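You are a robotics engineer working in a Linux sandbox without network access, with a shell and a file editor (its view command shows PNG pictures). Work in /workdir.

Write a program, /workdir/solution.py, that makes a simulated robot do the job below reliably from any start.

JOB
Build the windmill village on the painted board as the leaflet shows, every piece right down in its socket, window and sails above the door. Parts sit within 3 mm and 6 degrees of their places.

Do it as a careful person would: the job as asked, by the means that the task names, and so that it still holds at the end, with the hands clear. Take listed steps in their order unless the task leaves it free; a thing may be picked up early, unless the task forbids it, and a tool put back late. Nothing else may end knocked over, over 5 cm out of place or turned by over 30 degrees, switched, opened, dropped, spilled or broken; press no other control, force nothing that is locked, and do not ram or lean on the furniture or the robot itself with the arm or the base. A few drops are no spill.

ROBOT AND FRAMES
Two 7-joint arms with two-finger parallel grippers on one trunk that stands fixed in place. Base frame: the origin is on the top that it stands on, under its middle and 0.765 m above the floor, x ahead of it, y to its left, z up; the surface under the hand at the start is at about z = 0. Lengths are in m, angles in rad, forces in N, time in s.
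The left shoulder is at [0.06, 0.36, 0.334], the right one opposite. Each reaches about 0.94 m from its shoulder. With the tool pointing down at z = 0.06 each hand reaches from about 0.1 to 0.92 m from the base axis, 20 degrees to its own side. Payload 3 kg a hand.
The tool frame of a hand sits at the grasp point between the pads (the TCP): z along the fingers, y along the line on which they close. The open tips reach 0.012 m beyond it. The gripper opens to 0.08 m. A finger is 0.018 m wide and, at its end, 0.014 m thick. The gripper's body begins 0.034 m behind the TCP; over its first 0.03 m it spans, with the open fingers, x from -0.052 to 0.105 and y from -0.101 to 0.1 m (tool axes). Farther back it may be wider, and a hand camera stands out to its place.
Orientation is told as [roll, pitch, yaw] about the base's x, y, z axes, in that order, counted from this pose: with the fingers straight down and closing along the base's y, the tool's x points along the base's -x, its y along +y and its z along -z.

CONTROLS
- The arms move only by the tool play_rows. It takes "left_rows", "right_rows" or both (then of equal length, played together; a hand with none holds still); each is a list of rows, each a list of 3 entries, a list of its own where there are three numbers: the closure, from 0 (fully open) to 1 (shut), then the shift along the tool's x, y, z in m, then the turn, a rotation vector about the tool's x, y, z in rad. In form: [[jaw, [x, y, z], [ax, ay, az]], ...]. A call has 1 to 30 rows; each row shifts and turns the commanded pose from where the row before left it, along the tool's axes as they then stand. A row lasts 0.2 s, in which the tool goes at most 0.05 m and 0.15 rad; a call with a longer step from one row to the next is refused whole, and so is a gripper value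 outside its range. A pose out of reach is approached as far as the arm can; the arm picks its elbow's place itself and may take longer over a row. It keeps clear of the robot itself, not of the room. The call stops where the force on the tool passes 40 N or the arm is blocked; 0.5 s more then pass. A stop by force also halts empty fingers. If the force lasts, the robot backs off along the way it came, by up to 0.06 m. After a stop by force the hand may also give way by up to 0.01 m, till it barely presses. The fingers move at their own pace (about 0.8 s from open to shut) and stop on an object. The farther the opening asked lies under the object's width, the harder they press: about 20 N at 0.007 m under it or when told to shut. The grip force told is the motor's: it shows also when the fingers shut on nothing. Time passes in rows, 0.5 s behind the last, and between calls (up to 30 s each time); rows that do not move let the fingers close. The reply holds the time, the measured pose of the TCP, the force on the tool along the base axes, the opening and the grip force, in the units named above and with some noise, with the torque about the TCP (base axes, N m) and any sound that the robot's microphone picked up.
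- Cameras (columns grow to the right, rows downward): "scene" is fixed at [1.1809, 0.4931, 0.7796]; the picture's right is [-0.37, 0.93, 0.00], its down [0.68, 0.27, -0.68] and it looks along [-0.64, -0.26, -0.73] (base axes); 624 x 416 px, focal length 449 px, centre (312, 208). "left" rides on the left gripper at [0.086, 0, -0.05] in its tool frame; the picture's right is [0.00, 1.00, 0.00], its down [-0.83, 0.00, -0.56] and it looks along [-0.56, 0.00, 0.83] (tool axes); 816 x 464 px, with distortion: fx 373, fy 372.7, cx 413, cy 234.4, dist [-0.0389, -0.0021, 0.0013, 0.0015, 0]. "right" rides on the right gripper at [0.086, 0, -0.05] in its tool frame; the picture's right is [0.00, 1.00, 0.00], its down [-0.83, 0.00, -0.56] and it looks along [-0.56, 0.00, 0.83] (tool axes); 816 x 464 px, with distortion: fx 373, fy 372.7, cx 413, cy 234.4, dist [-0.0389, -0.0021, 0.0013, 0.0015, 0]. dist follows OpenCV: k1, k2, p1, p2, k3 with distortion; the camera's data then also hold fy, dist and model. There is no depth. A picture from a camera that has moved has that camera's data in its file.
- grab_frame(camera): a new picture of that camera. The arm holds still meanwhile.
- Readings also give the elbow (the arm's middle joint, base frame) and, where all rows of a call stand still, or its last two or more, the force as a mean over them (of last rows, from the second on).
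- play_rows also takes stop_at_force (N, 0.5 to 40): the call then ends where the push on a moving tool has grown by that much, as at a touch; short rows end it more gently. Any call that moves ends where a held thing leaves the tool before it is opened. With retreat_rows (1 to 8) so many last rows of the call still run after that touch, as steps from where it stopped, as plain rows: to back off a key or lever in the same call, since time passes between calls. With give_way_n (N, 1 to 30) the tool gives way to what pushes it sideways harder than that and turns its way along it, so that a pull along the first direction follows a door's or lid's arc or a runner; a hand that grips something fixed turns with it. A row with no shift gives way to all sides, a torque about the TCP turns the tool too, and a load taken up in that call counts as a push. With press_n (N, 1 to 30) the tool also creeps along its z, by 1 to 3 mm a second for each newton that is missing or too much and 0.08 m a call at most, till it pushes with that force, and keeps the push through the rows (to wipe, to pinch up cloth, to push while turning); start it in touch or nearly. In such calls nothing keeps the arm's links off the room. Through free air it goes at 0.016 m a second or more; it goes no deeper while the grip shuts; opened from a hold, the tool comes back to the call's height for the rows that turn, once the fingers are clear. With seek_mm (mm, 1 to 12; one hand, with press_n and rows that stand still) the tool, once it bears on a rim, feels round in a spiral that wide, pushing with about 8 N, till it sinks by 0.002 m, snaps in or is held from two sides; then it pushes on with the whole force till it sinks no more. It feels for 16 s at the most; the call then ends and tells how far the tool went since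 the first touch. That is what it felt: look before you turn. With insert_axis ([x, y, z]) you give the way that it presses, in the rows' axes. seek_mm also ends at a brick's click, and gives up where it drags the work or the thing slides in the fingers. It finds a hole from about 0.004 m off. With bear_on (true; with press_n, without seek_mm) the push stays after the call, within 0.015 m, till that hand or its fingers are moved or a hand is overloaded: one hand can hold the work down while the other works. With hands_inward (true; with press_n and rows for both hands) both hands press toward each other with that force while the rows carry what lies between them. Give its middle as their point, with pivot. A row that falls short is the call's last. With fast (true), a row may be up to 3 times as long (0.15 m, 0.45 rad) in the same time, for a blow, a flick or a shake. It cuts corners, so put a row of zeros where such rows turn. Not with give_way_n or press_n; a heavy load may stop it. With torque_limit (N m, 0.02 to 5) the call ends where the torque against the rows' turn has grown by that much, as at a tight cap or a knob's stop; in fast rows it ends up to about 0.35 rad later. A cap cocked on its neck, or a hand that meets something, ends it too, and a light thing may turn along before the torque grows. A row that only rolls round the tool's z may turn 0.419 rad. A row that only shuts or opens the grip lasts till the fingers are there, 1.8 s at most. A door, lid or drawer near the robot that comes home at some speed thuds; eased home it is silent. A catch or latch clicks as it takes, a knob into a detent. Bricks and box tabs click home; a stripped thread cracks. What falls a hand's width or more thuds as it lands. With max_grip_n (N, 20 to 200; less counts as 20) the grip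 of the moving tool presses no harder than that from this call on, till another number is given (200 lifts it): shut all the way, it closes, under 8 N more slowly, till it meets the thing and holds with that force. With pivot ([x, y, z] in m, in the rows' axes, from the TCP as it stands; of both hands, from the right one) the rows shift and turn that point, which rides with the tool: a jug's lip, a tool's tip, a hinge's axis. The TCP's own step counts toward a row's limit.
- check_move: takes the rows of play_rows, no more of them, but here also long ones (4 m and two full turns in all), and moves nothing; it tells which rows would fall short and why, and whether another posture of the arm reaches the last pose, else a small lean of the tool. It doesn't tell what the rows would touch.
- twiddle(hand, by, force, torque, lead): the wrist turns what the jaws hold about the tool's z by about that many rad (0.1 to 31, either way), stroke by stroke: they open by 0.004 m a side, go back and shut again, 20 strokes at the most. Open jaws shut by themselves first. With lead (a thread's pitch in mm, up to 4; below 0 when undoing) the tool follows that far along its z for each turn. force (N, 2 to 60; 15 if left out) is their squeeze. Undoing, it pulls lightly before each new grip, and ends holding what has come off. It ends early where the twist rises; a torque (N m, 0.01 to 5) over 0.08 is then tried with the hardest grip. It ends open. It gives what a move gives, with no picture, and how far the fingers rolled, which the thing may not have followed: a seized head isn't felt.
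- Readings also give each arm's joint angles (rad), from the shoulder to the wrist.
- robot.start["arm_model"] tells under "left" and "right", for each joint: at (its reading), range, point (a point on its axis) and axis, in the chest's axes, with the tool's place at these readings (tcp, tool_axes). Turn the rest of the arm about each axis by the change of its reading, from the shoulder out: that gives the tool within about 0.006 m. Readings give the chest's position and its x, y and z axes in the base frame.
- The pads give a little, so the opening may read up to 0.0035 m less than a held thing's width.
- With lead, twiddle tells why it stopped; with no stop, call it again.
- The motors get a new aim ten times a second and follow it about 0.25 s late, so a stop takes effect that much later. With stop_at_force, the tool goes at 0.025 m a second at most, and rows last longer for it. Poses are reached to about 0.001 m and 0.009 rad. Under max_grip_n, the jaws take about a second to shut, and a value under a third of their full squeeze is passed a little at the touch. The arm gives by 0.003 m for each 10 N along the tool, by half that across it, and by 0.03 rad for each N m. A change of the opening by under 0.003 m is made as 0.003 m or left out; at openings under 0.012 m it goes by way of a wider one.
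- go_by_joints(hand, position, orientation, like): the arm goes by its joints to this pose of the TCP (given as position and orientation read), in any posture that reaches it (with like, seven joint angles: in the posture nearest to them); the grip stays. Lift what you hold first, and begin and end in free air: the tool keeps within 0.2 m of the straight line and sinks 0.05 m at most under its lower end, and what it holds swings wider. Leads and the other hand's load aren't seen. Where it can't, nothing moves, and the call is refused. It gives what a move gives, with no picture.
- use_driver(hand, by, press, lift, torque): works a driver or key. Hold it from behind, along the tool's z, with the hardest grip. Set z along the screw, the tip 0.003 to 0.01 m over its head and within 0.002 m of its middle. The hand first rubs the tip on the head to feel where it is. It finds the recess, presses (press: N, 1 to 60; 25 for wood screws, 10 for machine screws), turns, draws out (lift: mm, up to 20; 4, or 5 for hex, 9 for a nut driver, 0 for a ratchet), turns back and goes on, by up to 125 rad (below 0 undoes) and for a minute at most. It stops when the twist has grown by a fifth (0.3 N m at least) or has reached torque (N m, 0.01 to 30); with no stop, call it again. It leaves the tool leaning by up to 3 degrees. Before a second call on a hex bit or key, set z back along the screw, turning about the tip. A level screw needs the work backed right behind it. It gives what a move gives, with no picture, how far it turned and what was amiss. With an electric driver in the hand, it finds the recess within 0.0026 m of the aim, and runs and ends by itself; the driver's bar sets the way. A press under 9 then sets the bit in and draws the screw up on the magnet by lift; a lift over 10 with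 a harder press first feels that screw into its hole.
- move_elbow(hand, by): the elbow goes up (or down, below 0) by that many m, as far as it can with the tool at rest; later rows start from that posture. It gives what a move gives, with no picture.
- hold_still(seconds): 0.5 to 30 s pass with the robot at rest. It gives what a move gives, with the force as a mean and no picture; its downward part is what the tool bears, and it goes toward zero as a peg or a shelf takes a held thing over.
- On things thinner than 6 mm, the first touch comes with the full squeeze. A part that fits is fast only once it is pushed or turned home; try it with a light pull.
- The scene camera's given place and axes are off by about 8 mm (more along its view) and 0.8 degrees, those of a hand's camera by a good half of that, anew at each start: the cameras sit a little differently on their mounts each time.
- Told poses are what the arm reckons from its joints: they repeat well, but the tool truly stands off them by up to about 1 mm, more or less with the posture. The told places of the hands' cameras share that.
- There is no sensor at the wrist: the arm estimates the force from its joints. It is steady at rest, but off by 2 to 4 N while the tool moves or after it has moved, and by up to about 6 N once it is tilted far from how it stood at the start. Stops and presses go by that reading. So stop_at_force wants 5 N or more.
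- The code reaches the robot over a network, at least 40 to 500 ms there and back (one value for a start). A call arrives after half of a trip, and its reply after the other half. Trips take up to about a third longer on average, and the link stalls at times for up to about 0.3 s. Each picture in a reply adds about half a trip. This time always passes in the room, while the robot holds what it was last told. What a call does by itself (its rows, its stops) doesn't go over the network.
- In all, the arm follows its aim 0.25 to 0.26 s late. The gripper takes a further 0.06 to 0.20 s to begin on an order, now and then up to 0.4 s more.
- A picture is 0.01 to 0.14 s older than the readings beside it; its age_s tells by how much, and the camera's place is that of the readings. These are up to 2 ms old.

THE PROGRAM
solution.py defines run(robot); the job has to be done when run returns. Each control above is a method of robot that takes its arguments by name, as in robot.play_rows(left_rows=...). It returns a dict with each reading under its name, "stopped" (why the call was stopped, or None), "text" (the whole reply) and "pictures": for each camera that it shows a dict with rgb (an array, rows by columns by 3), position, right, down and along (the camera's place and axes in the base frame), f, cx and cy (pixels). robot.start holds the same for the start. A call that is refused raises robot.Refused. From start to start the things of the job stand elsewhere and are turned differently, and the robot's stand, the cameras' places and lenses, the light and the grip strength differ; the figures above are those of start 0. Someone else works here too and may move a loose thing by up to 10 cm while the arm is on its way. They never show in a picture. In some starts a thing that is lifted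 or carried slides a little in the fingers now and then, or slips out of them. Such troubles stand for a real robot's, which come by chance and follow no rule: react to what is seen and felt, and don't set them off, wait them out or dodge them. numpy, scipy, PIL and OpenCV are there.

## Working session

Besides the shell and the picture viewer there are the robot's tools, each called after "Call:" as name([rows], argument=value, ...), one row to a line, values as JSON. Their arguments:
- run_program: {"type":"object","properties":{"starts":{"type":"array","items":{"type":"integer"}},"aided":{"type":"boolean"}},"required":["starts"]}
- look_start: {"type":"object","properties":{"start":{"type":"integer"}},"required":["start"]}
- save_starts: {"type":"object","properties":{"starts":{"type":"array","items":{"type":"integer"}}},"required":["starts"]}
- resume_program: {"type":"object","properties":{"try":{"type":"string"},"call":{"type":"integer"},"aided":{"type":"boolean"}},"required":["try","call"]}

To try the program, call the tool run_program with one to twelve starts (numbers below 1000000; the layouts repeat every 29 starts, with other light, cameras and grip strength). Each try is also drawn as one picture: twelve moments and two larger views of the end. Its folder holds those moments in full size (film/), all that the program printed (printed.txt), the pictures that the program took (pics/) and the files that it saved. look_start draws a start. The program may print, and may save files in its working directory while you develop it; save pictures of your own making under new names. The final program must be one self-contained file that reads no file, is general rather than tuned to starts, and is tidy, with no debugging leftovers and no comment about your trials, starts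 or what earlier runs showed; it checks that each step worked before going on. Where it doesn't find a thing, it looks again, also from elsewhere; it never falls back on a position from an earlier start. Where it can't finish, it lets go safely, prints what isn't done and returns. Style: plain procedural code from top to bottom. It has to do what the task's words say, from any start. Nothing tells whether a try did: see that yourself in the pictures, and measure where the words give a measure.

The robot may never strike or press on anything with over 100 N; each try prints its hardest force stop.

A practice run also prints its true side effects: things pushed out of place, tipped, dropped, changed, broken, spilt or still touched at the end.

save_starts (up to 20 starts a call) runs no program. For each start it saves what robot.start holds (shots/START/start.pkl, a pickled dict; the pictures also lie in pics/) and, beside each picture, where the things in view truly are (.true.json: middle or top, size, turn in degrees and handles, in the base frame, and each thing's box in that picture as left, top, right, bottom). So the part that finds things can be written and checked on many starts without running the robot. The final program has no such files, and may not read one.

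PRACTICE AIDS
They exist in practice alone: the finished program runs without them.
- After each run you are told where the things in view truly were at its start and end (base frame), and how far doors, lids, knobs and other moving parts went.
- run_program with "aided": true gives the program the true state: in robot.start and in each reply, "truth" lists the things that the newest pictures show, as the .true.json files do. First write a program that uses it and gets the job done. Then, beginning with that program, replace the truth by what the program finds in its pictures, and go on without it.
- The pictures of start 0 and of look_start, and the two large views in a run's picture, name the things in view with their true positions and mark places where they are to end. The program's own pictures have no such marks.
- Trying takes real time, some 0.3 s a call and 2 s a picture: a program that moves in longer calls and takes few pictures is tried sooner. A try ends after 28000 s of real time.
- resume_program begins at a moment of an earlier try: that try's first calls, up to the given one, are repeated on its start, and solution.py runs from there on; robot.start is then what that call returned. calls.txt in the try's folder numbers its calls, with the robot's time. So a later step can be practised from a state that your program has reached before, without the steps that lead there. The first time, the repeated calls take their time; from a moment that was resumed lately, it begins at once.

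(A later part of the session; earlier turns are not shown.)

```bash
cd /workdir && cat src/k_work.py
```

```text
# ---------------------------------------------------------------- looking closely

GLIMPSED, SEEN, SURE = 0.52, 0.62, 0.74  # scores of a fit


def neighbours(job, name, point):
    """The board and the other pieces that may hide something near a point."""
    return [(BOARD_BULK, job["board"])] + [(job["kit"][other], T) for other, T in job["poses"].items()
                                           if other != name and norm(T[:3, 3] - point) < 0.2]


def move_board(job, board):
    """Takes a new pose of the board, and with it of all that stands on it."""
    for name, T in job["poses"].items():
        if (abs(carry(inv(job["board"]), T[:3, 3])[:2]) < BOARD_HALF * MM).all():
            job["poses"][name] = board @ inv(job["board"]) @ T
    job["board"] = board


def follow_board(job, view):
    seen = board_seen(job, view)
    if seen is not None:
        move_board(job, seen)
    return seen is not None


def tied_to_board(job, view):
    """The view with its pose taken from the board's paint, where that shows."""
    seen = board_seen(job, view)
    if seen is None:
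        return view
    change = job["board"] @ inv(seen)
    return dict(view, pose=change @ view["pose"], tool=change @ view["tool"],
                fingers=[(shape, change @ T) for shape, T in view["fingers"]])


def find_board(job, hand):
    """Looks at the whole board from above, in case that it has been moved."""
    for distance in (0.28, 0.38):
        cameras = camera_poses(job["board"][:3, 3], bearings((60, 75, 90)), (distance,))
        if bring_camera(job, hand, cameras, 8 * (1 + cameras[:, 2, 2]), surroundings(job)):
            view = snap(job, hand)
            if follow_board(job, view):
                return True
            seen = board_seen(dict(job, board=spot_board(view, job["board"][:3, 3], 0.3)[0]), view, 30)
            if seen is not None:
                move_board(job, seen)
                return follow_board(job, view)
    return False


def view_from_new_side(job, hand, name, views):
    """One more close view of a piece, from a side that these views leave out; or None."""
    shape, T = job["kit"][name], job["poses"][name]
    middle = carry(T, shape["middle"])
    near = 0.11 + 1.2 * shape["radius"]
    ways = np.array(bearings((35, 50, 65), 30))
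    costs = 1.5 * abs(ways[:, 2] + 0.7)
    for view in views:
        costs += 4 * np.maximum(0, ways @ unit(middle - view["pose"][:3, 3]) - (0.0 if name in job["unmarked"] else 0.45))
    if shape["mark"] and not views:
        costs -= ways @ T[:3, 1]
    for other in neighbours(job, name, middle):
        costs += [4 * hidden_by(*other, middle - near * way, carry(T, shape["points"][:30])).mean() for way in ways]
    cameras = camera_poses(middle, ways, (near, near + 0.05, near + 0.12), range(0, 360, 45))
    costs = np.repeat(costs, len(cameras) // len(ways)) + 12 * norm(cameras[:, :3, 3] - middle, axis=1)
    if not bring_camera(job, hand, cameras, 3 * costs, surroundings(job)):
        return None
    view = snap(job, hand)
    return tied_to_board(job, view) if (abs(carry(inv(job["board"]), middle)[:2]) < BOARD_HALF * MM).all() else view


def level_ground(job, name):
    """Takes the grain out of the heights round a piece, as its lowest point tells what it rests on."""
    shape, T, clutter = job["kit"][name], job["poses"][name], job["clutter"]
    ground = max(0, carry(T, shape["hull"])[:, 2].min())
    near = norm(clutter[:, :2] - carry(T, shape["middle"])[:2], axis=1) < shape["radius"] + 0.04
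    clutter[near & (abs(clutter[:, 2] - ground - 1.25 * MM) < 1.25 * MM), 2] = ground


def measure(job, name, views):
    """A piece's pose in these views, allowing that it has leaned over or spun on its peg: (pose, score)."""
    shape, was = job["kit"][name], job["poses"][name]
    others = neighbours(job, name, was[:3, 3])
    spins = name == "sail cross"
    guesses = [was @ turn(way) for way in lathe([(9 * DEG, 0)], 8) if shape["tippy"]]
    guesses += [was @ turn(Z * a * DEG) for a in range(-40, 41, 10) if spins]
    prior = belief(was, was @ shift(shape["middle"]), 3, (6, 6, 25 if spins else 6))
    T = best_fit(shape, views, prior, others, job["chance"], 8 * len(views) - 8, guesses)[0]
    if shape["mark"] and name not in job["seated"]:
        T, clarity = face_mark(shape, T, views, others)
        (job["unmarked"].discard if clarity > 0.2 else job["unmarked"].add)(name)
    prior = belief(T, T, 1.5, (2, 2, 5)) if shape["mark"] else loose_belief(shape, T, 2, 3)
    moved = best_fit(shape, views, prior, others, job["chance"], 4)
    if name not in job["seated"]:
        return moved
    still = best_fit(shape, views, loose_belief(shape, was, 0.5, 0.7), others, job["chance"], 2)
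    return moved if moved[1] > still[1] + 0.03 else still


def rooted(job, name, T):
    """A tree's pose with its peg in the socket, if it stands there: the crown's place tells the lean best."""
    crown = job["kit"][name]["points"].mean(0)
    seat = seat_of(job, name)
    top = carry(inv(seat) @ T, crown)
    if norm(top[:2]) > 0.2 * crown[2] or abs(top[2] - crown[2]) > 3 * MM or T[2, 2] < 0.95:
        return T
    return shift(carry(T, crown)) @ inv(turned_up(seat[:3, :3] @ unit(top))) @ turned_up(T[:3, 2]) @ pose(T[:3, :3]) @ shift(-crown)


def note_pose(job, name, T):
    """Takes a new pose of a piece, and with it of those that it carries."""
    rider = rider_on(job, name)
    if rider:
        note_pose(job, rider, T @ inv(job["poses"][name]) @ job["poses"][rider])
    job["poses"][name] = T


def look_closely(job, hand, name):
    """Measures a piece's pose from two sides, or from more while in doubt.

    Gives False if it is not there, and None if this hand can't get to look."""
    views, score = [], 0
    for _ in range(5):
        view = view_from_new_side(job, hand, name, views)
        if view is None:
            break
        views.append(view)
        if len(views) < 2:
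            continue
        T, score = measure(job, name, views)
        if score > SEEN:
            note_pose(job, name, rooted(job, name, T) if name in TREES else T)
            level_ground(job, name)
        if (score > SURE or len(views) > 2) and (score < SEEN or name not in job["unmarked"]):
            break
    return bool(score > SEEN) if len(views) > 1 else None


def seat_error(job, name):
    """How far a piece is from its seat: (sideways, along the socket, angle)."""
    shape = job["kit"][name]
    off = inv(seat_of(job, name)) @ job["poses"][name]
    angle = min(norm(turn_of(off @ spin)) for spin in spins_of(shape))
    return norm(off[:2, 3]), off[2, 3], np.arccos(min(1, off[2, 2])) if shape["alike"] == ROUND else angle


def sits_well(job, name):
    """Whether a piece is in its place, with more to spare when it has just been set. The sails droop on their axle."""
    aside, proud, angle = seat_error(job, name)
    limit = 5 if name in job["seated"] or name == "sail cross" else 3.5
    return aside < 2.5 * MM and abs(proud) < 2 * MM and angle < limit * DEG


# ---------------------------------------------------------------- picking up and setting down

TOUCH = 7
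OVERSHOOT = 6 * MM
TRIES = 12


def see_held(job, view, askew=False):
    """Measures how the piece sits in the fingers, as it may have slid, or turned while they closed askew."""
    held = job["held"]
    shape, T = job["kit"][held["name"]], view["tool"] @ held["pose"]
    sliding = belief(T, view["tool"], (4, 0.7, 4), (3, 8, 4))
    followed = follow_skin(shape, *held["first seen"], view, sliding) if shape["ragged"] else None
    if followed is not None:
        held["pose"] = inv(view["tool"]) @ followed
        return True
    others = neighbours(job, held["name"], T[:3, 3])
    still = best_fit(shape, [view], belief(T, view["tool"], 0.5, 1.5), others, job["chance"], 1)
    slid = best_fit(shape, [view], sliding, others, job["chance"], 12)
    if askew or slid[1] < SEEN:
        swinging = belief(T, view["tool"], (7, 1, 7), 15 if askew else (5, 22, 8))
        swung = best_fit(shape, [view], swinging, others, job["chance"], 40)
        slid = swung if swung[1] > slid[1] + 0.06 else slid
    T, score = slid if slid[1] > still[1] + 0.04 else still
    held["pose"] = inv(view["tool"]) @ T
    return score > GLIMPSED


def back_off(job, hand, way):
    glide(job, hand, shift(0.035 * way) @ job["aim"][hand], 0.008)


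def approach(job, hand, name, seating):
    """Plans a piece's next move and brings the open hand over its grip. Gives the plan, or None."""
    shape, room = job["kit"][name], surroundings(job)
    for _ in range(6):
        plan = plan_move(job, hand, name, seating)
        if plan is None:
            break
        tool = job["poses"][name] @ shape["grasps"][plan["grasp"]]
        set_jaws(job, hand, roomy_opening(surroundings(job, name), tool, shape["widths"][plan["grasp"]]))
        if travel(job, hand, plan["joints"], room) and "fall short" not in verdict_on(job, hand, tool):
            return plan
        job["failed"].append(tool)
    return None


def pick(job, hand, name, grasp):
    """Takes a piece up, after a last look that it still lies there."""
    shape, way, wide = job["kit"][name], way_out(job, name), job["opening"][hand]
    hold, width = shape["grasps"][grasp], shape["widths"][grasp]
    others = neighbours(job, name, job["poses"][name][:3, 3])
    T, score = best_fit(shape, [snap(job, hand)], loose_belief(shape, job["poses"][name], 0.7, 0.3), others, job["chance"], 3)
    if score < GLIMPSED:
        return False
    glide(job, hand, shift(way * (way @ (job["aim"][hand] - T @ hold)[:3, 3])) @ T @ hold)
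    if glide(job, hand, T @ hold, 0.005, stop_at_force=TOUCH + 2) and settle(job, hand, T @ hold):
        view = snap(job, hand)
        T = fit_edges(shape, T, [view], loose_belief(shape, T, 0.5, 0.2), others, (5, 3))[0]
        gripped = set_jaws(job, hand, 0)
        askew = shape["costs"][grasp] >= ASKEW
        if max(1.5 * MM, width - (20 if askew else 6) * MM) < gripped < width + 6 * MM:
            turned = T @ hold @ inv(shape["grips"][grasp])
            job["held"] = {"hand": hand, "name": name, "pose": inv(tool_pose(job, hand)) @ turned, "width": gripped,
                           "first seen": (T, view)}
            del job["poses"][name]
            see_held(job, snap(job, hand), askew)
            back_off(job, hand, way)
            return True
        set_jaws(job, hand, max(wide, gripped + PLAY))
    job["failed"].append(T @ hold)
    back_off(job, hand, way)
    return False


def let_go(job, way):
    held = job["held"]
    tool = tool_pose(job, held["hand"])
    wide = roomy_opening(surroundings(job), tool, held["width"] + MM)
    job["poses"][held["name"]] = tool @ held["pose"]
    if not holding(job):
        lose(job, held["name"], tool @ held["pose"])
    job["held"] = None
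    set_jaws(job, held["hand"], wide)
    back_off(job, held["hand"], way)


def carry_over(job, goal, way):
    """Brings the held piece to free air over a goal."""
    hand, room = job["held"]["hand"], surroundings(job)
    joints = hover_posture(job, hand, goal @ inv(job["held"]["pose"]), way, room, carried_points(job, hand))
    return joints is not None and travel(job, hand, joints, room) and holding(job)


def lay_down(job, goal):
    """Lowers the held piece onto the table till it touches."""
    held = job["held"]
    hand, name = held["hand"], held["name"]
    if not carry_over(job, goal, Z):
        return False
    tool = goal @ inv(held["pose"])
    see_held(job, snap(job, hand))
    tool = shift(-Z * carry(tool @ held["pose"], job["kit"][name]["hull"])[:, 2].min()) @ tool
    if glide(job, hand, shift(Z * 4 * MM) @ tool, 0.005, stop_at_force=TOUCH + 2):
        glide(job, hand, shift(-Z * MM) @ tool, 0.001, stop_at_force=TOUCH)
    let_go(job, Z)
    if name in job["poses"]:
        job["poses"][name] = settled(job["kit"][name], job["poses"][name])
    return True


def put_down_here(job):
    """Lowers the held piece till it rests on whatever is under it."""
    hand = job["held"]["hand"]
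    if holding(job):
        glide(job, hand, shift(-Z * job["aim"][hand][2, 3]) @ job["aim"][hand], 0.003, stop_at_force=TOUCH)
    let_go(job, Z)


def line_up(job, plan, offset):
    """Steers the held piece by sight to an offset from its seat."""
    held = job["held"]
    hand = held["hand"]
    for _ in range(4):
        target = seat_of(job, plan["socket"]) @ shift(offset) @ plan["spin"] @ inv(held["pose"])
        change = inv(tool_pose(job, hand) @ held["pose"]) @ target @ held["pose"]
        if norm(change[:3, 3]) < 0.5 * MM and norm(turn_of(change)) < 0.8 * DEG:
            break
        if norm(change[:3, 3]) > 5 * MM and not glide(job, hand, target, 0.005, stop_at_force=TOUCH + 2):
            return False
        settle(job, hand, target)
        view = snap(job, hand)
        follow_board(job, view)
        if not holding(job) or not see_held(job, view):
            return False
    return True


def way_left(job, seat):
    """How far the held piece still has to go along its socket."""
    return (tool_pose(job, job["held"]["hand"]) @ job["held"]["pose"] - seat)[:3, 3] @ seat[:3, 2]


def advance(job, seat, left):
    hand = job["held"]["hand"]
    glide(job, hand, shift(seat[:3, 2] * (left - way_left(job, seat))) @ job["aim"][hand], 0.0012, stop_at_force=TOUCH)
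    return snap(job, hand)


def lower_in(job, seat):
    """Lowers the held piece till it touches; False if that is on the socket's rim.

    Once the well roof stands, which a jolt may tip, pieces stop just short of the socket's floor."""
    see_held(job, advance(job, seat, 2 * MM if "well roof" in job["seated"] else -OVERSHOOT))
    return way_left(job, seat) < job["kit"][job["held"]["name"]]["depth"] - 3.5 * MM


def slide_in(job, seat):
    """Slides the sails' axle in. The mill would tip before any force is felt, so its roof is watched instead."""
    held = job["held"]
    shape = job["kit"][held["name"]]

    def roof_at(left, prior):
        view = tied_to_board(job, advance(job, seat, left))
        sails = (shape, view["tool"] @ held["pose"])
        return best_fit(job["kit"][shape["on"]], [view], prior, [sails], job["chance"], 6)[0]

    roof = job["poses"][shape["on"]]
    yielding = belief(roof, seat, (0.3, 0.3, 2.5), 0.3)
    for left in np.array([0.85, 0.65, 0.4, 0.2]) * shape["depth"]:
        if departure(yielding, roof_at(left, yielding))[2] < -2 * MM:
            job["poses"][shape["on"]] = roof_at(shape["depth"] + 2 * MM, belief(roof, roof, (0.7, 0.7, 0.1), (0.1, 0.1, 3)))
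            return False
    advance(job, seat, 0)
    return True


def bring_to_socket(job, plan):
    """Brings the held piece over its socket; False if it has slid so that the hand would not fit there."""
    held = job["held"]
    hand = held["hand"]
    for _ in range(3):
        seat = seat_of(job, plan["socket"]) @ plan["spin"]
        expected = seat @ inv(held["pose"])
        if not carry_over(job, seat, seat[:3, 2]):
            return False
        view = snap(job, hand)
        if not see_held(job, view) or not (follow_board(job, view) or find_board(job, hand)):
            return False
        tool = seat_of(job, plan["socket"]) @ plan["spin"] @ inv(held["pose"])
        if norm((tool - expected)[:3, 3]) < 6 * MM and norm((view["tool"] - tool_pose(job, hand))[:3, 3]) < 2 * MM:
            points = np.vstack([HAND_FINE, both_fingers(FINGER_FINE, np.float64(held["width"] + LEAST_PLAY))])
            return above(surroundings(job)["fine"], 0, carry(tool, points)).min() > -2 * MM
    return False


def insert(job, plan):
    """Sets the held piece into its socket, trying a little to each side if it lands on the rim.

    A top-heavy piece is let go just clear of the socket's walls and floor, as it tips when it is under strain."""
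    hand, shape = job["held"]["hand"], job["kit"][job["held"]["name"]]
    if not bring_to_socket(job, plan):
        return False
    way = seat_of(job, plan["socket"])[:3, 2]
    for aside in np.vstack([np.zeros((2, 3)), lathe([(1.5 * MM, 0)], 4), lathe([(2.8 * MM, 0)], 6)]):
        if not line_up(job, plan, aside + Z * (shape["depth"] + 4 * MM)):
            break
        seat = seat_of(job, plan["socket"])
        if (lower_in if way[2] > 0.9 else slide_in)(job, seat):
            if shape["tippy"] and way[2] > 0.9:
                line_up(job, plan, aside + Z * (way_left(job, seat) + 1.6 * MM))
            let_go(job, way)
            return True
        glide(job, hand, shift(way * 6 * MM) @ job["aim"][hand], 0.003)
    back_off(job, hand, way)
    return False


def move_piece(job, hand, name, plan):
    """Carries out a plan. A piece that can't be set down as planned is laid aside; one that slips out is sought."""
    came_from = job["poses"][name]
    job["moves"] += 1
    if not pick(job, hand, name, plan["grasp"]):
        return
    if insert(job, plan) if plan["socket"] else lay_down(job, plan["pose"]):
        return
    held = job["held"]
    if holding(job):
        aside = next(resting_plans(job, hand, name, inv(held["pose"])[None], [held["width"]], np.zeros(1)), None)
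        if (aside and lay_down(job, aside["pose"])) or lay_down(job, came_from):
            return
    put_down_here(job)


def make_move(job, hand, name, seating=True):
    """Moves a piece towards its seat, or first lays aside the uppermost one that it carries; False if there is no way."""
    rider = rider_on(job, name)
    if rider:
        return look_closely(job, hand, rider) and make_move(job, hand, rider, False)
    plan = approach(job, hand, name, seating)
    if plan:
        job["seated"].discard(name)
        move_piece(job, hand, name, plan)
    return bool(plan)


def set_piece(job, name):
    """Looks, moves and looks again till a piece is seen to sit in its place."""
    for attempt in range(TRIES + 1):
        if name not in job["poses"] and not search(job, name):
            return False
        place, stretch = middle_of(job, name), 0.9 if attempt else 0.75
        hands = sorted(HANDS, key=lambda hand: reach_to(hand, job["board"][:3, 3]) + 5 * max(stretch, reach_to(hand, place)))
        looks = (look_closely(job, hand, name) for hand in hands if make_ready(job, hand))
        if not next((there for there in looks if there is not None), False):
            job["refuted"][name].append(job["poses"][name])
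            lose(job, name, job["poses"][name])
        elif sits_well(job, name):
            job["seated"].add(name)
            return True
        elif attempt == 0 and name not in job["seated"] and norm(middle_of(job, name) - place) > 8 * MM:
            lose(job, name, job["poses"][name])
        elif attempt < TRIES and not any(make_ready(job, hand) and make_move(job, hand, name) for hand in hands):
            survey_round(job, place)
    return False


# ---------------------------------------------------------------- the job

def begin(robot):
    job = {"robot": robot, "reading": robot.start, "chance": np.random.default_rng(0), "kit": build_kit(),
           "working": None, "held": None, "opening": dict.fromkeys(HANDS, OPEN), "mount": {}, "gain": {},
           "poses": {}, "lost": {}, "seated": set(), "moves": 0, "bumps": [], "failed": [], "unmarked": set(), "tight": False,
           "clutter": np.zeros((0, 3)), "tall": np.zeros((0, 3)), "hanging": np.zeros((0, 3))}
    job["refuted"] = {name: [] for name in job["kit"]}
    job["aim"] = {hand: tool_pose(job, hand) for hand in HANDS}
    job["camera"] = {hand: inv(job["aim"][hand]) @ view_of(robot.start["pictures"][hand])["pose"] for hand in HANDS}
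    job["board"] = spot_board(view_of(robot.start["pictures"]["scene"]), (0.55, 0), 0.55)[0]
    job["unseen"] = carry(job["board"], box(np.arange(-0.55, 0.55, 0.01), np.arange(-0.4, 0.1, 0.01), (0,))) * (1, 1, 0)
    for hand in HANDS:
        glide(job, hand, shift(Z * (0.38 - job["aim"][hand][2, 3])) @ job["aim"][hand])
    glide(job, "right", pose(FINGERS_DOWN, SHOULDER["right"] + (0.26, 0.15, 0.1)))
    look_around(job, "left")
    return job


def build(job):
    """Sets the pieces in order, then checks them all till a round needs no move. Gives those that are not done."""
    for _ in range(4):
        moves, undone = job["moves"], []
        for name, shape in job["kit"].items():
            waits = undone and (name not in job["seated"] or shape["on"] in undone)
            if waits or not set_piece(job, name):
                undone.append(name)
        if job["moves"] == moves:
            break
    return undone


def run(robot):
    job = begin(robot)
    try:
        undone = build(job)
    except robot.Refused as refusal:
        print("The robot refused a call:", refusal)
        undone = [name for name in job["kit"] if name not in job["seated"]]
        if job["held"]:
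            put_down_here(job)
    for hand in HANDS:
        park(job, hand)
    print("Not done: " + ", ".join(undone) if undone else "The village is built.")
```

```bash
cd /workdir && cat src/i_find.py src/f_move.py
```

```text
# ---------------------------------------------------------------- finding the pieces in coloured points

def attitudes(shape):
    """Directions in a piece that may point up, the likely ones first, leaving out those that look alike."""
    kept = []
    spins = turns(2, np.linspace(0, 2 * np.pi, ROUND if shape["mark"] else shape["alike"], endpoint=False))
    for k, up in enumerate([Z] + [comes_to_rest(shape, up) for up in sphere(30)] + list(sphere(150))):
        if all((spins @ up @ other).max() < np.cos((12 if k <= 30 else 22) * DEG) for other in kept):
            kept.append(up)
    return kept


def top_skin(shape, T):
    """Samples of what shows of a piece from above, and points just outside its plan, in the piece's frame."""
    points = carry(T, shape["points"])
    order = np.argsort(-points[:, 2])
    top = order[thin_out(points[order] * (1, 1, 0), 3 * MM)]
    beside = (points[top, None] + lathe([(7 * MM, 0)], 8)).reshape(-1, 3)
    beside = beside[cKDTree(points[top, :2]).query(beside[:, :2])[0] > 6.5 * MM]
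    return at_most(top, 70), carry(inv(T), at_most(beside, 30))


def plan_of(cloud):
    """A cloud as seen from above: in each cell its top's colour and the span of the tops round about."""
    corner = cloud[:, :2].min(0) - 0.02
    cloud = cloud[np.argsort(cloud[:, 2])]
    cells = ((cloud[:, :2] - corner) / (2 * MM)).astype(int)
    grid = np.full((*(cells.max(0) + 10), 4), -1, np.float32)
    grid[tuple(cells.T)] = cloud[:, 2:]
    around = np.ones((3, 3), np.uint8)
    return {"corner": corner, "high": cv2.dilate(grid[..., 0], around), "colour": np.maximum(grid[..., 1:], 0),
            "low": cv2.erode(np.where(grid[..., 0] > -1, grid[..., 0], np.float32(1)), around)}


def plan_match(plan, paints, paint, points, beside):
    """For stacks of samples on a piece and beside it, how well the plan bears them out."""
    def cells(places):
        found = ((places[..., :2] - plan["corner"]) * (0.5 / MM)).astype(np.int32)
        return tuple(np.clip(found[..., k], 0, plan["high"].shape[k] - 1) for k in (0, 1))

    at, z = cells(points), points[..., 2]
    off = np.maximum(z - plan["high"][at], plan["low"][at] - z)
    fits = np.clip(1.1 - off / (7 * MM), -0.5, 1)
    fits = np.where(plan["high"][at] > -1, np.minimum(fits, fits * (0.25 + 0.75 * paints[(*at, paint)])), 0.25)
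    at = cells(beside)
    goes_on = (plan["low"][at] > np.maximum(beside[..., 2] - 5 * MM, 21 * MM)) * (0.3 + 0.7 * paints[at].max(-1))
    return fits.mean(-1) - 0.7 * goes_on.mean(-1)


def candidates(shape, cloud, plan, chance):
    """The poses at which a piece best explains a part of the cloud, with their scores."""
    palette, paint = np.unique(shape["colours"], axis=0, return_inverse=True)
    paints = np.dstack([cv2.dilate(likeness(plan["colour"], colour) ** 0.5, np.ones((2, 2))) for colour in palette])
    raised = cloud[cloud[:, 2] > 14 * MM]
    raised = raised[thin_out(raised[:, :3], 4 * MM)]
    suits = likeness(raised[:, None, 3:], palette) > 0.1
    spins = turns(2, np.arange(0, 2 * np.pi, 10 * MM / shape["radius"]))
    found = []
    for up in attitudes(shape):
        lying = turned_up(up)
        top, beside = top_skin(shape, lying)
        samples = np.vstack([shape["points"][top], beside])
        heights = shape["points"][top] @ up - (shape["hull"] @ up).min()

        def match(poses):
            return plan_match(plan, paints, paint[top], *np.split(carry(poses, samples), [len(top)], axis=1))

        poses = []
        for k in at_most(np.argsort(-heights)[2:len(top) // 2], 3):
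            floor = raised[:, 2] - heights[k]
            anchors = at_most(raised[suits[:, paint[top[k]]] & (floor > -5 * MM) & (floor < 23 * MM), :3], 300)
            stack = np.tile(np.eye(4), (len(anchors), len(spins), 1, 1))
            stack[..., :3, :3] = spins @ lying[:3, :3]
            stack[..., :3, 3] = anchors[:, None] - stack[..., :3, :3] @ samples[k]
            poses.append(stack.reshape(-1, 4, 4))
        poses = np.vstack(poses)
        scores = match(poses)
        for _ in range(3):
            if not len(scores) or scores.max() < 0.25:
                break
            T = poses[scores.argmax()]
            scores[norm(carry(poses, shape["middle"][None])[:, 0] - carry(T, shape["middle"]), axis=1) < 0.02] = -1
            for spread in (1, 0.6, 0.3):
                nudges = np.tile(np.eye(4), (80, 1, 1))
                nudges[1:, :3, :3] = Rotation.from_rotvec(chance.normal(0, spread * 3 * MM / shape["radius"], (79, 3))).as_matrix()
                nudges[1:, :3, 3] = chance.normal(0, spread * 2 * MM, (79, 3))
                tries = T @ shift(shape["middle"]) @ nudges @ shift(-shape["middle"])
                T = tries[match(tries).argmax()]
            found.append((match(T[None])[0], T))
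    return found


def face_mark(shape, T, views, others=()):
    """Spins a round piece till its door, window or axle block lies on that colour: (pose, how clearly)."""
    spun = [T @ turn(Z * a * DEG) for a in range(0, 360, 6)]
    matches = np.array([colour_match(shape, each, views, others, shape["mark"]) for each in spun])
    scores = matches[:, 0] * matches[:, 1] / (matches[:, 1] + 8)
    return spun[scores.argmax()], scores.max()


def likelihood(shape, T):
    """A bonus for a pose in which the piece would stay, and a penalty for one under the table."""
    up = T[2, :3]
    sunk = max(0, -carry(T, shape["hull"])[:, 2].min() - 2 * MM) / (10 * MM)
    return 0.2 * (up[2] > np.cos(12 * DEG)) + 0.1 * (up @ comes_to_rest(shape, up) > np.cos(12 * DEG)) - sunk


def judge(shape, T, views):
    """Fits a guess to the views: (score, pose)."""
    T, edges = fit_edges(shape, T, views, loose_belief(shape, T, 3, 8), reaches=(7, 4, 3))
    if shape["mark"]:
        T = face_mark(shape, T, views)[0]
        T, edges = fit_edges(shape, T, views, loose_belief(shape, T, 2, 4), reaches=(3,))
    return 1.5 * edges + 0.5 * colour_match(shape, T, views)[0] + likelihood(shape, T), T


def views_on(scans, point):
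    """Of each nearby scan the view that shows a point best, and further views where these are few."""
    ranked = []
    for views, _ in scans:
        showing = [view for view in views if in_sight(view, point + sphere(6) * 0.015, []).all()]
        showing.sort(key=lambda view: -unit(point - view["pose"][:3, 3]) @ view["pose"][:3, 2])
        ranked += [(norm(point - view["pose"][:3, 3]) + 0.3 * k, view) for k, view in enumerate(showing)]
    return [view for _, view in sorted(ranked, key=lambda entry: entry[0])[:4]]


def same_pose(shape, T, other):
    return T[:3, 2] @ other[:3, 2] > 0.9 and shape["tree"].query(carry(inv(T) @ other, shape["points"][:60]))[0].max() < 6 * MM


def squared_up(shape, T):
    """The pose turned upright or onto a flat, if it is nearly so."""
    for up in (Z, comes_to_rest(shape, T[2, :3])):
        if up @ T[2, :3] > np.cos(15 * DEG):
            middle = carry(T, shape["middle"])
            return shift(middle) @ turned_up(T[:3, :3] @ up) @ shift(-middle) @ T
    return T


def on_board(job, points):
    local = carry(inv(job["board"]), points)
    return (abs(local[:, :2]) < BOARD_HALF * MM + 7 * MM).all(1) & (abs(local[:, 2] + 3 * MM) < 9 * MM)


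def on_piece(shape, T, points, distance):
    return np.isfinite(shape["tree"].query(carry(inv(T), points), distance_upper_bound=distance)[0])


def on_pieces(job, points, distance):
    near = np.zeros(len(points), bool)
    for name, T in job["poses"].items():
        near |= on_piece(job["kit"][name], T, points, distance)
    return near


def recognise(job, scans, names):
    """Finds these pieces in the scans, the surest first, and notes their poses."""
    cloud = np.vstack([points for _, points in scans])
    plan = plan_of(cloud)
    cloud = cloud[~on_board(job, cloud[:, :3]) & ~on_pieces(job, cloud[:, :3], 7 * MM)]
    guesses = []
    for name in names:
        shape, tried = job["kit"][name], []
        found = candidates(shape, cloud, plan, job["chance"])
        for score, T in sorted(found, key=lambda entry: -entry[0] - likelihood(shape, entry[1])):
            T = squared_up(shape, T)
            if len(tried) < 8 and not any(same_pose(shape, T, other) for other in tried):
                tried.append(T)
                fit, T = judge(shape, T, views_on(scans, carry(T, shape["middle"])))
                doubts = sum(same_pose(shape, T, other) for other in job["refuted"][name])
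                guesses.append((score + fit - 0.3 * doubts, name, T))
    for score, name, T in sorted(guesses, key=lambda entry: -entry[0]):
        skin = carry(T, job["kit"][name]["points"][:200])
        if score > 1.8 and name not in job["poses"] and on_pieces(job, skin, 5 * MM).mean() < 0.15:
            job["poses"][name] = T
            job["lost"].pop(name, None)


def note_clutter(job, scans):
    """Keeps the heights of all else that the scans show, in place of what was known there."""
    cloud = np.vstack([points for _, points in scans])
    cloud = cloud[~on_board(job, cloud[:, :3])]
    bare = cloud[cloud[:, 2] < 3 * MM, 3:]
    if len(bare):
        cloud[(likeness(cloud[:, 3:], np.median(bare, axis=0)) > 0.45) & (cloud[:, 2] < 25 * MM), 2] = 0
    for name, T in job["poses"].items():
        shape = job["kit"][name]
        in_holder = T[2, 2] > 0.95 and shape["tippy"]
        near = on_piece(shape, T, cloud[:, :3], 10 * MM) & (cloud[:, 2] > 30 * MM * in_holder)
        cloud[near, 2] = np.minimum(cloud[near, 2], min(10 * MM, carry(T, shape["hull"])[:, 2].min()))
    tops = relief(cloud[:, :3], 2 * MM, (0,), floor=-1)
    heights = cv2.morphologyEx(cv2.medianBlur(tops["layers"][0][..., 0].copy(), 5), cv2.MORPH_OPEN, np.ones((3, 3), np.uint8))
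    cells = np.argwhere(heights > -1)
    for (views, _), key in itertools.product(scans, ("clutter", "unseen")):
        known = job[key]
        job[key] = known[~in_sight(views[0], known, []) | (norm(known - views[0]["pose"][:3, 3], axis=1) > 0.4)]
    fresh = np.c_[tops["corner"] + (cells + 0.5) * tops["cell"], heights[tuple(cells.T)]]
    job["clutter"] = np.vstack([job["clutter"], fresh])
    job["unseen"] = job["unseen"][cKDTree(fresh[:, :2]).query(job["unseen"][:, :2])[0] > 0.02]


def lose(job, name, T):
    """Notes that a piece may no longer be at that pose."""
    job["poses"].pop(name, None)
    job["lost"][name] = T


def survey(job, spots):
    """Scans the table at these spots and finds anew what lies loose there."""
    scans = []
    for spot in sorted(spots, key=lambda spot: nearer_hand(spot) != job["working"]):
        hand = nearer_hand(spot)
        if 0.1 < reach_to(hand, spot) < 0.95 and make_ready(job, hand):
            scans.append(scan(job, hand, spot))
    scans = [found for found in scans if found and len(found[1])]
    if scans:
        for name, T in list(job["poses"].items()):
            if name not in job["seated"] and norm(spots[:, :2] - T[:2, 3], axis=1).min() < 0.13:
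                lose(job, name, T)
        recognise(job, scans, [name for name in job["kit"] if name not in job["poses"]])
        note_clutter(job, scans)
    if len(job["poses"]) == len(job["kit"]):
        job["unseen"] = job["unseen"][:0]


def survey_round(job, place):
    survey(job, place * (1, 1, 0) + lathe([(0.06, 0)], 3))


def search(job, name):
    """Looks for a piece where it was last seen, then round the board, then farther out."""
    if name in job["lost"]:
        survey_round(job, carry(job["lost"][name], job["kit"][name]["middle"]))
    for xs, ys in (((-0.26, 0, 0.27), (-0.22, -0.1, 0.03)), ((-0.42, -0.21, 0, 0.21, 0.42), (-0.32, -0.12, 0.08))):
        if name not in job["poses"]:
            survey(job, carry(job["board"], box(xs, ys, (0,))))
    return name in job["poses"]


# ---------------------------------------------------------------- moving the arms and taking pictures

def tool_pose(job, hand):
    axes = Rotation.from_euler("xyz", job["reading"][hand + "_orientation"]).as_matrix() @ FINGERS_DOWN
    return pose(axes, job["reading"][hand + "_position"])


def rows_between(start, end, opening, step):
    twist, way = turn_of(inv(start) @ end), end[:3, 3] - start[:3, 3]
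    count = max(1, int(np.ceil(max(norm(way) / step, norm(twist) / 0.1))))
    return [[float(1 - opening / OPEN), ((start @ turn(twist * k / count))[:3, :3].T @ way / count).tolist(),
             (twist / count).tolist()] for k in range(count)]


def glide(job, hand, target, step=0.02, **options):
    """Moves the tool in a straight line; False if it was stopped or fell short."""
    rows = rows_between(job["aim"][hand], target, job["opening"][hand], step)
    for first in range(0, len(rows), 30):
        job["reading"] = job["robot"].play_rows(**{hand + "_rows": rows[first:first + 30]}, **options)
        if job["reading"]["stopped"]:
            break
    got = tool_pose(job, hand)
    arrived = not job["reading"]["stopped"] and norm(got[:3, 3] - target[:3, 3]) < 5 * MM
    way = unit(target[:3, 3] - job["aim"][hand][:3, 3])
    on_line = shift(way * (way @ (got[:3, 3] - target[:3, 3]))) @ target
    astray = norm(on_line[:3, 3] - got[:3, 3]) > 3 * MM or norm(turn_of(inv(got) @ target)) > 0.03
    job["aim"][hand] = target if arrived else got if astray else on_line
    return arrived


def verdict_on(job, hand, target):
    """What the robot says of a straight move to a pose, without making it."""
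    change = inv(job["aim"][hand]) @ target
    row = [1 - job["opening"][hand] / OPEN, change[:3, 3].tolist(), turn_of(change).tolist()]
    return job["robot"].check_move(**{hand + "_rows": [row]})["text"]


def settle(job, hand, target):
    """Brings the tool to a pose, then takes out most of what the joints' friction has left of the way."""
    arrived = glide(job, hand, target, 0.01)
    for _ in range(3):
        miss = target[:3, 3] - tool_pose(job, hand)[:3, 3]
        beyond = shift(0.6 * miss) @ job["aim"][hand]
        if not arrived or norm(miss) < 0.45 * MM or norm((beyond - tool_pose(job, hand))[:3, 3]) > 3.5 * MM:
            break
        arrived = glide(job, hand, beyond)
    return arrived


def set_jaws(job, hand, opening, **options):
    job["opening"][hand] = float(np.clip(opening, 0, OPEN))
    rows = rows_between(np.eye(4), np.eye(4), job["opening"][hand], 1) * 2
    job["reading"] = job["robot"].play_rows(**{hand + "_rows": rows}, **options)
    return job["reading"][hand + "_width"]


def holding(job):
    held = job["held"]
    return job["reading"][held["hand"] + "_width"] > max(1.5 * MM, held["width"] - 12 * MM)


def go_to(job, hand, joints):
    """One move by the joints; False if it was stopped."""
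    T = tool_at(hand, joints)
    angles = Rotation.from_matrix(T[:3, :3] @ FINGERS_DOWN).as_euler("xyz")
    job["reading"] = job["robot"].go_by_joints(hand=hand, position=T[:3, 3].tolist(), orientation=angles.tolist(),
                                               like=joints.tolist())
    job["aim"][hand] = tool_pose(job, hand) if job["reading"]["stopped"] else T
    return not job["reading"]["stopped"]


def swing(job, hand, goal, splits=3):
    """Moves by the joints; in parts, where the tool would stray from a straight line or the robot finds no way.

    An arm that meets something goes back, and keeps away from that posture from then on."""
    start = joints_of(job, hand)
    track = tool_at(hand, np.linspace(start, goal, 15))[:, :3, 3]
    bulge = norm(track - np.linspace(track[0], track[-1], 15), axis=1).max()
    sag = min(track[0, 2], track[-1, 2]) - track[:, 2].min()
    if not splits or (bulge < 0.1 and sag < 0.02 and abs(goal - start).max() < 2.2):
        with suppress(job["robot"].Refused):
            if go_to(job, hand, goal):
                return True
            if not job["held"] or holding(job):
                job["bumps"].append(arm_balls(hand, link_frames(hand, joints_of(job, hand))))
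                with suppress(job["robot"].Refused):
                    go_to(job, hand, start)
            return False
    return splits > 0 and swing(job, hand, (start + goal) / 2, splits - 1) and swing(job, hand, goal, splits - 1)


def rise_clear(job, hand, room):
    """Lifts the tool straight up until it and its load are in free air."""
    rises = np.arange(0, 0.3, 0.01)
    tools = np.array([shift(rise * Z) @ job["aim"][hand] for rise in rises])
    first = in_free_air(tools, room, carried_points(job, hand)).argmax()
    if first:
        glide(job, hand, shift(0.01 * Z) @ tools[first])


def travel(job, hand, goal, room):
    rise_clear(job, hand, room)
    for attempt in range(3):
        stops = route(job, hand, goal, room, attempt > 0)
        if stops is None:
            return False
        if all(swing(job, hand, joints) for joints in stops):
            return True
        if job["held"] and not holding(job):
            break
    return False


def park(job, hand):
    """Folds an arm up over its pedestal, turned away from the work where there is room."""
    room = surroundings(job)
    for away in (1.0, 0.6, 0.3, 0.0, -0.4):
        joints = np.r_[-away, FOLDED[1:]]
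        clear = arm_gap(job, hand, joints[None], room, HAND_COARSE)[0] > 0.03
        roomy = above(room["coarse"], 2, carry(tool_at(hand, joints), HAND_COARSE)).min() > 0.08
        if clear and roomy and travel(job, hand, joints, room):
            return


def take_turn(job, hand):
    """Lets this hand work, with the other one out of its way."""
    if job["working"] != hand:
        job["working"] = hand
        park(job, HANDS[hand == "left"])


def view_of(picture, mount=np.eye(4)):
    lens = np.array([[picture["f"], 0, picture["cx"]], [0, picture.get("fy", picture["f"]), picture["cy"]], [0, 0, 1.0]])
    axes = Rotation.from_matrix(np.array([picture["right"], picture["down"], picture["along"]]).T).as_matrix()
    image = cv2.undistort(np.asarray(picture["rgb"], np.uint8), lens, np.array(picture.get("dist", np.zeros(5)), float))
    return {"image": image, "lens": lens, "pose": pose(axes, picture["position"]) @ mount,
            "gain": np.ones(3, np.float32), "fingers": []}


def snap(job, hand):
    """A picture from a hand's camera, taken with the arm at rest."""
    job["reading"] = job["robot"].hold_still(seconds=0.5)
    view = view_of(job["robot"].grab_frame(camera=hand)["pictures"][hand], job["mount"].get(hand, np.eye(4)))
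    view["tool"] = tool_pose(job, hand)
    view["gain"] = job["gain"].get(hand, view["gain"])
    half = shift(Y * (job["reading"][hand + "_width"] / 2 - 0.5 * MM))
    view["fingers"] = [(FINGER, view["tool"] @ turn(Z * a) @ half) for a in (0, np.pi)]
    return view


def bearing(azimuth, elevation):
    """The way that a camera looks, for a compass angle and an angle below the horizon (degrees)."""
    return turns(2, azimuth * DEG) @ turns(1, elevation * DEG) @ X


def bearings(elevations, every=45):
    return [bearing(a, e) for e in elevations for a in range(0, 360 if e < 90 else 1, every)]


def camera_poses(target, ways, distances, rolls=range(0, 360, 30)):
    poses = []
    for way, distance, roll in itertools.product(ways, distances, rolls):
        right = unit(np.cross(Z, way + 1e-6 * X))
        poses.append(pose(np.c_[right, np.cross(way, right), way], target - distance * way) @ turn(Z * roll * DEG))
    return np.array(poses)


def bring_camera(job, hand, cameras, costs, room):
    """Takes the hand's camera to the cheapest of these poses that the arm can get to."""
    tools = cameras @ inv(job["camera"][hand] @ job["mount"].get(hand, np.eye(4)))
    points = carry(tools, carried_points(job, hand))
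    usable = (above(room["coarse"], 0, points).min(1) > 0.025) & (norm(tools[:, :3, 3] - SHOULDER[hand], axis=1) < 0.93)
    for _ in range(3):
        found = best_posture(job, hand, tools[usable], np.asarray(costs)[usable], room, gap=0.035)
        if found is None:
            return False
        if travel(job, hand, found[1], room):
            return True
        usable[np.flatnonzero(usable)[found[0]]] = False
    return False
```

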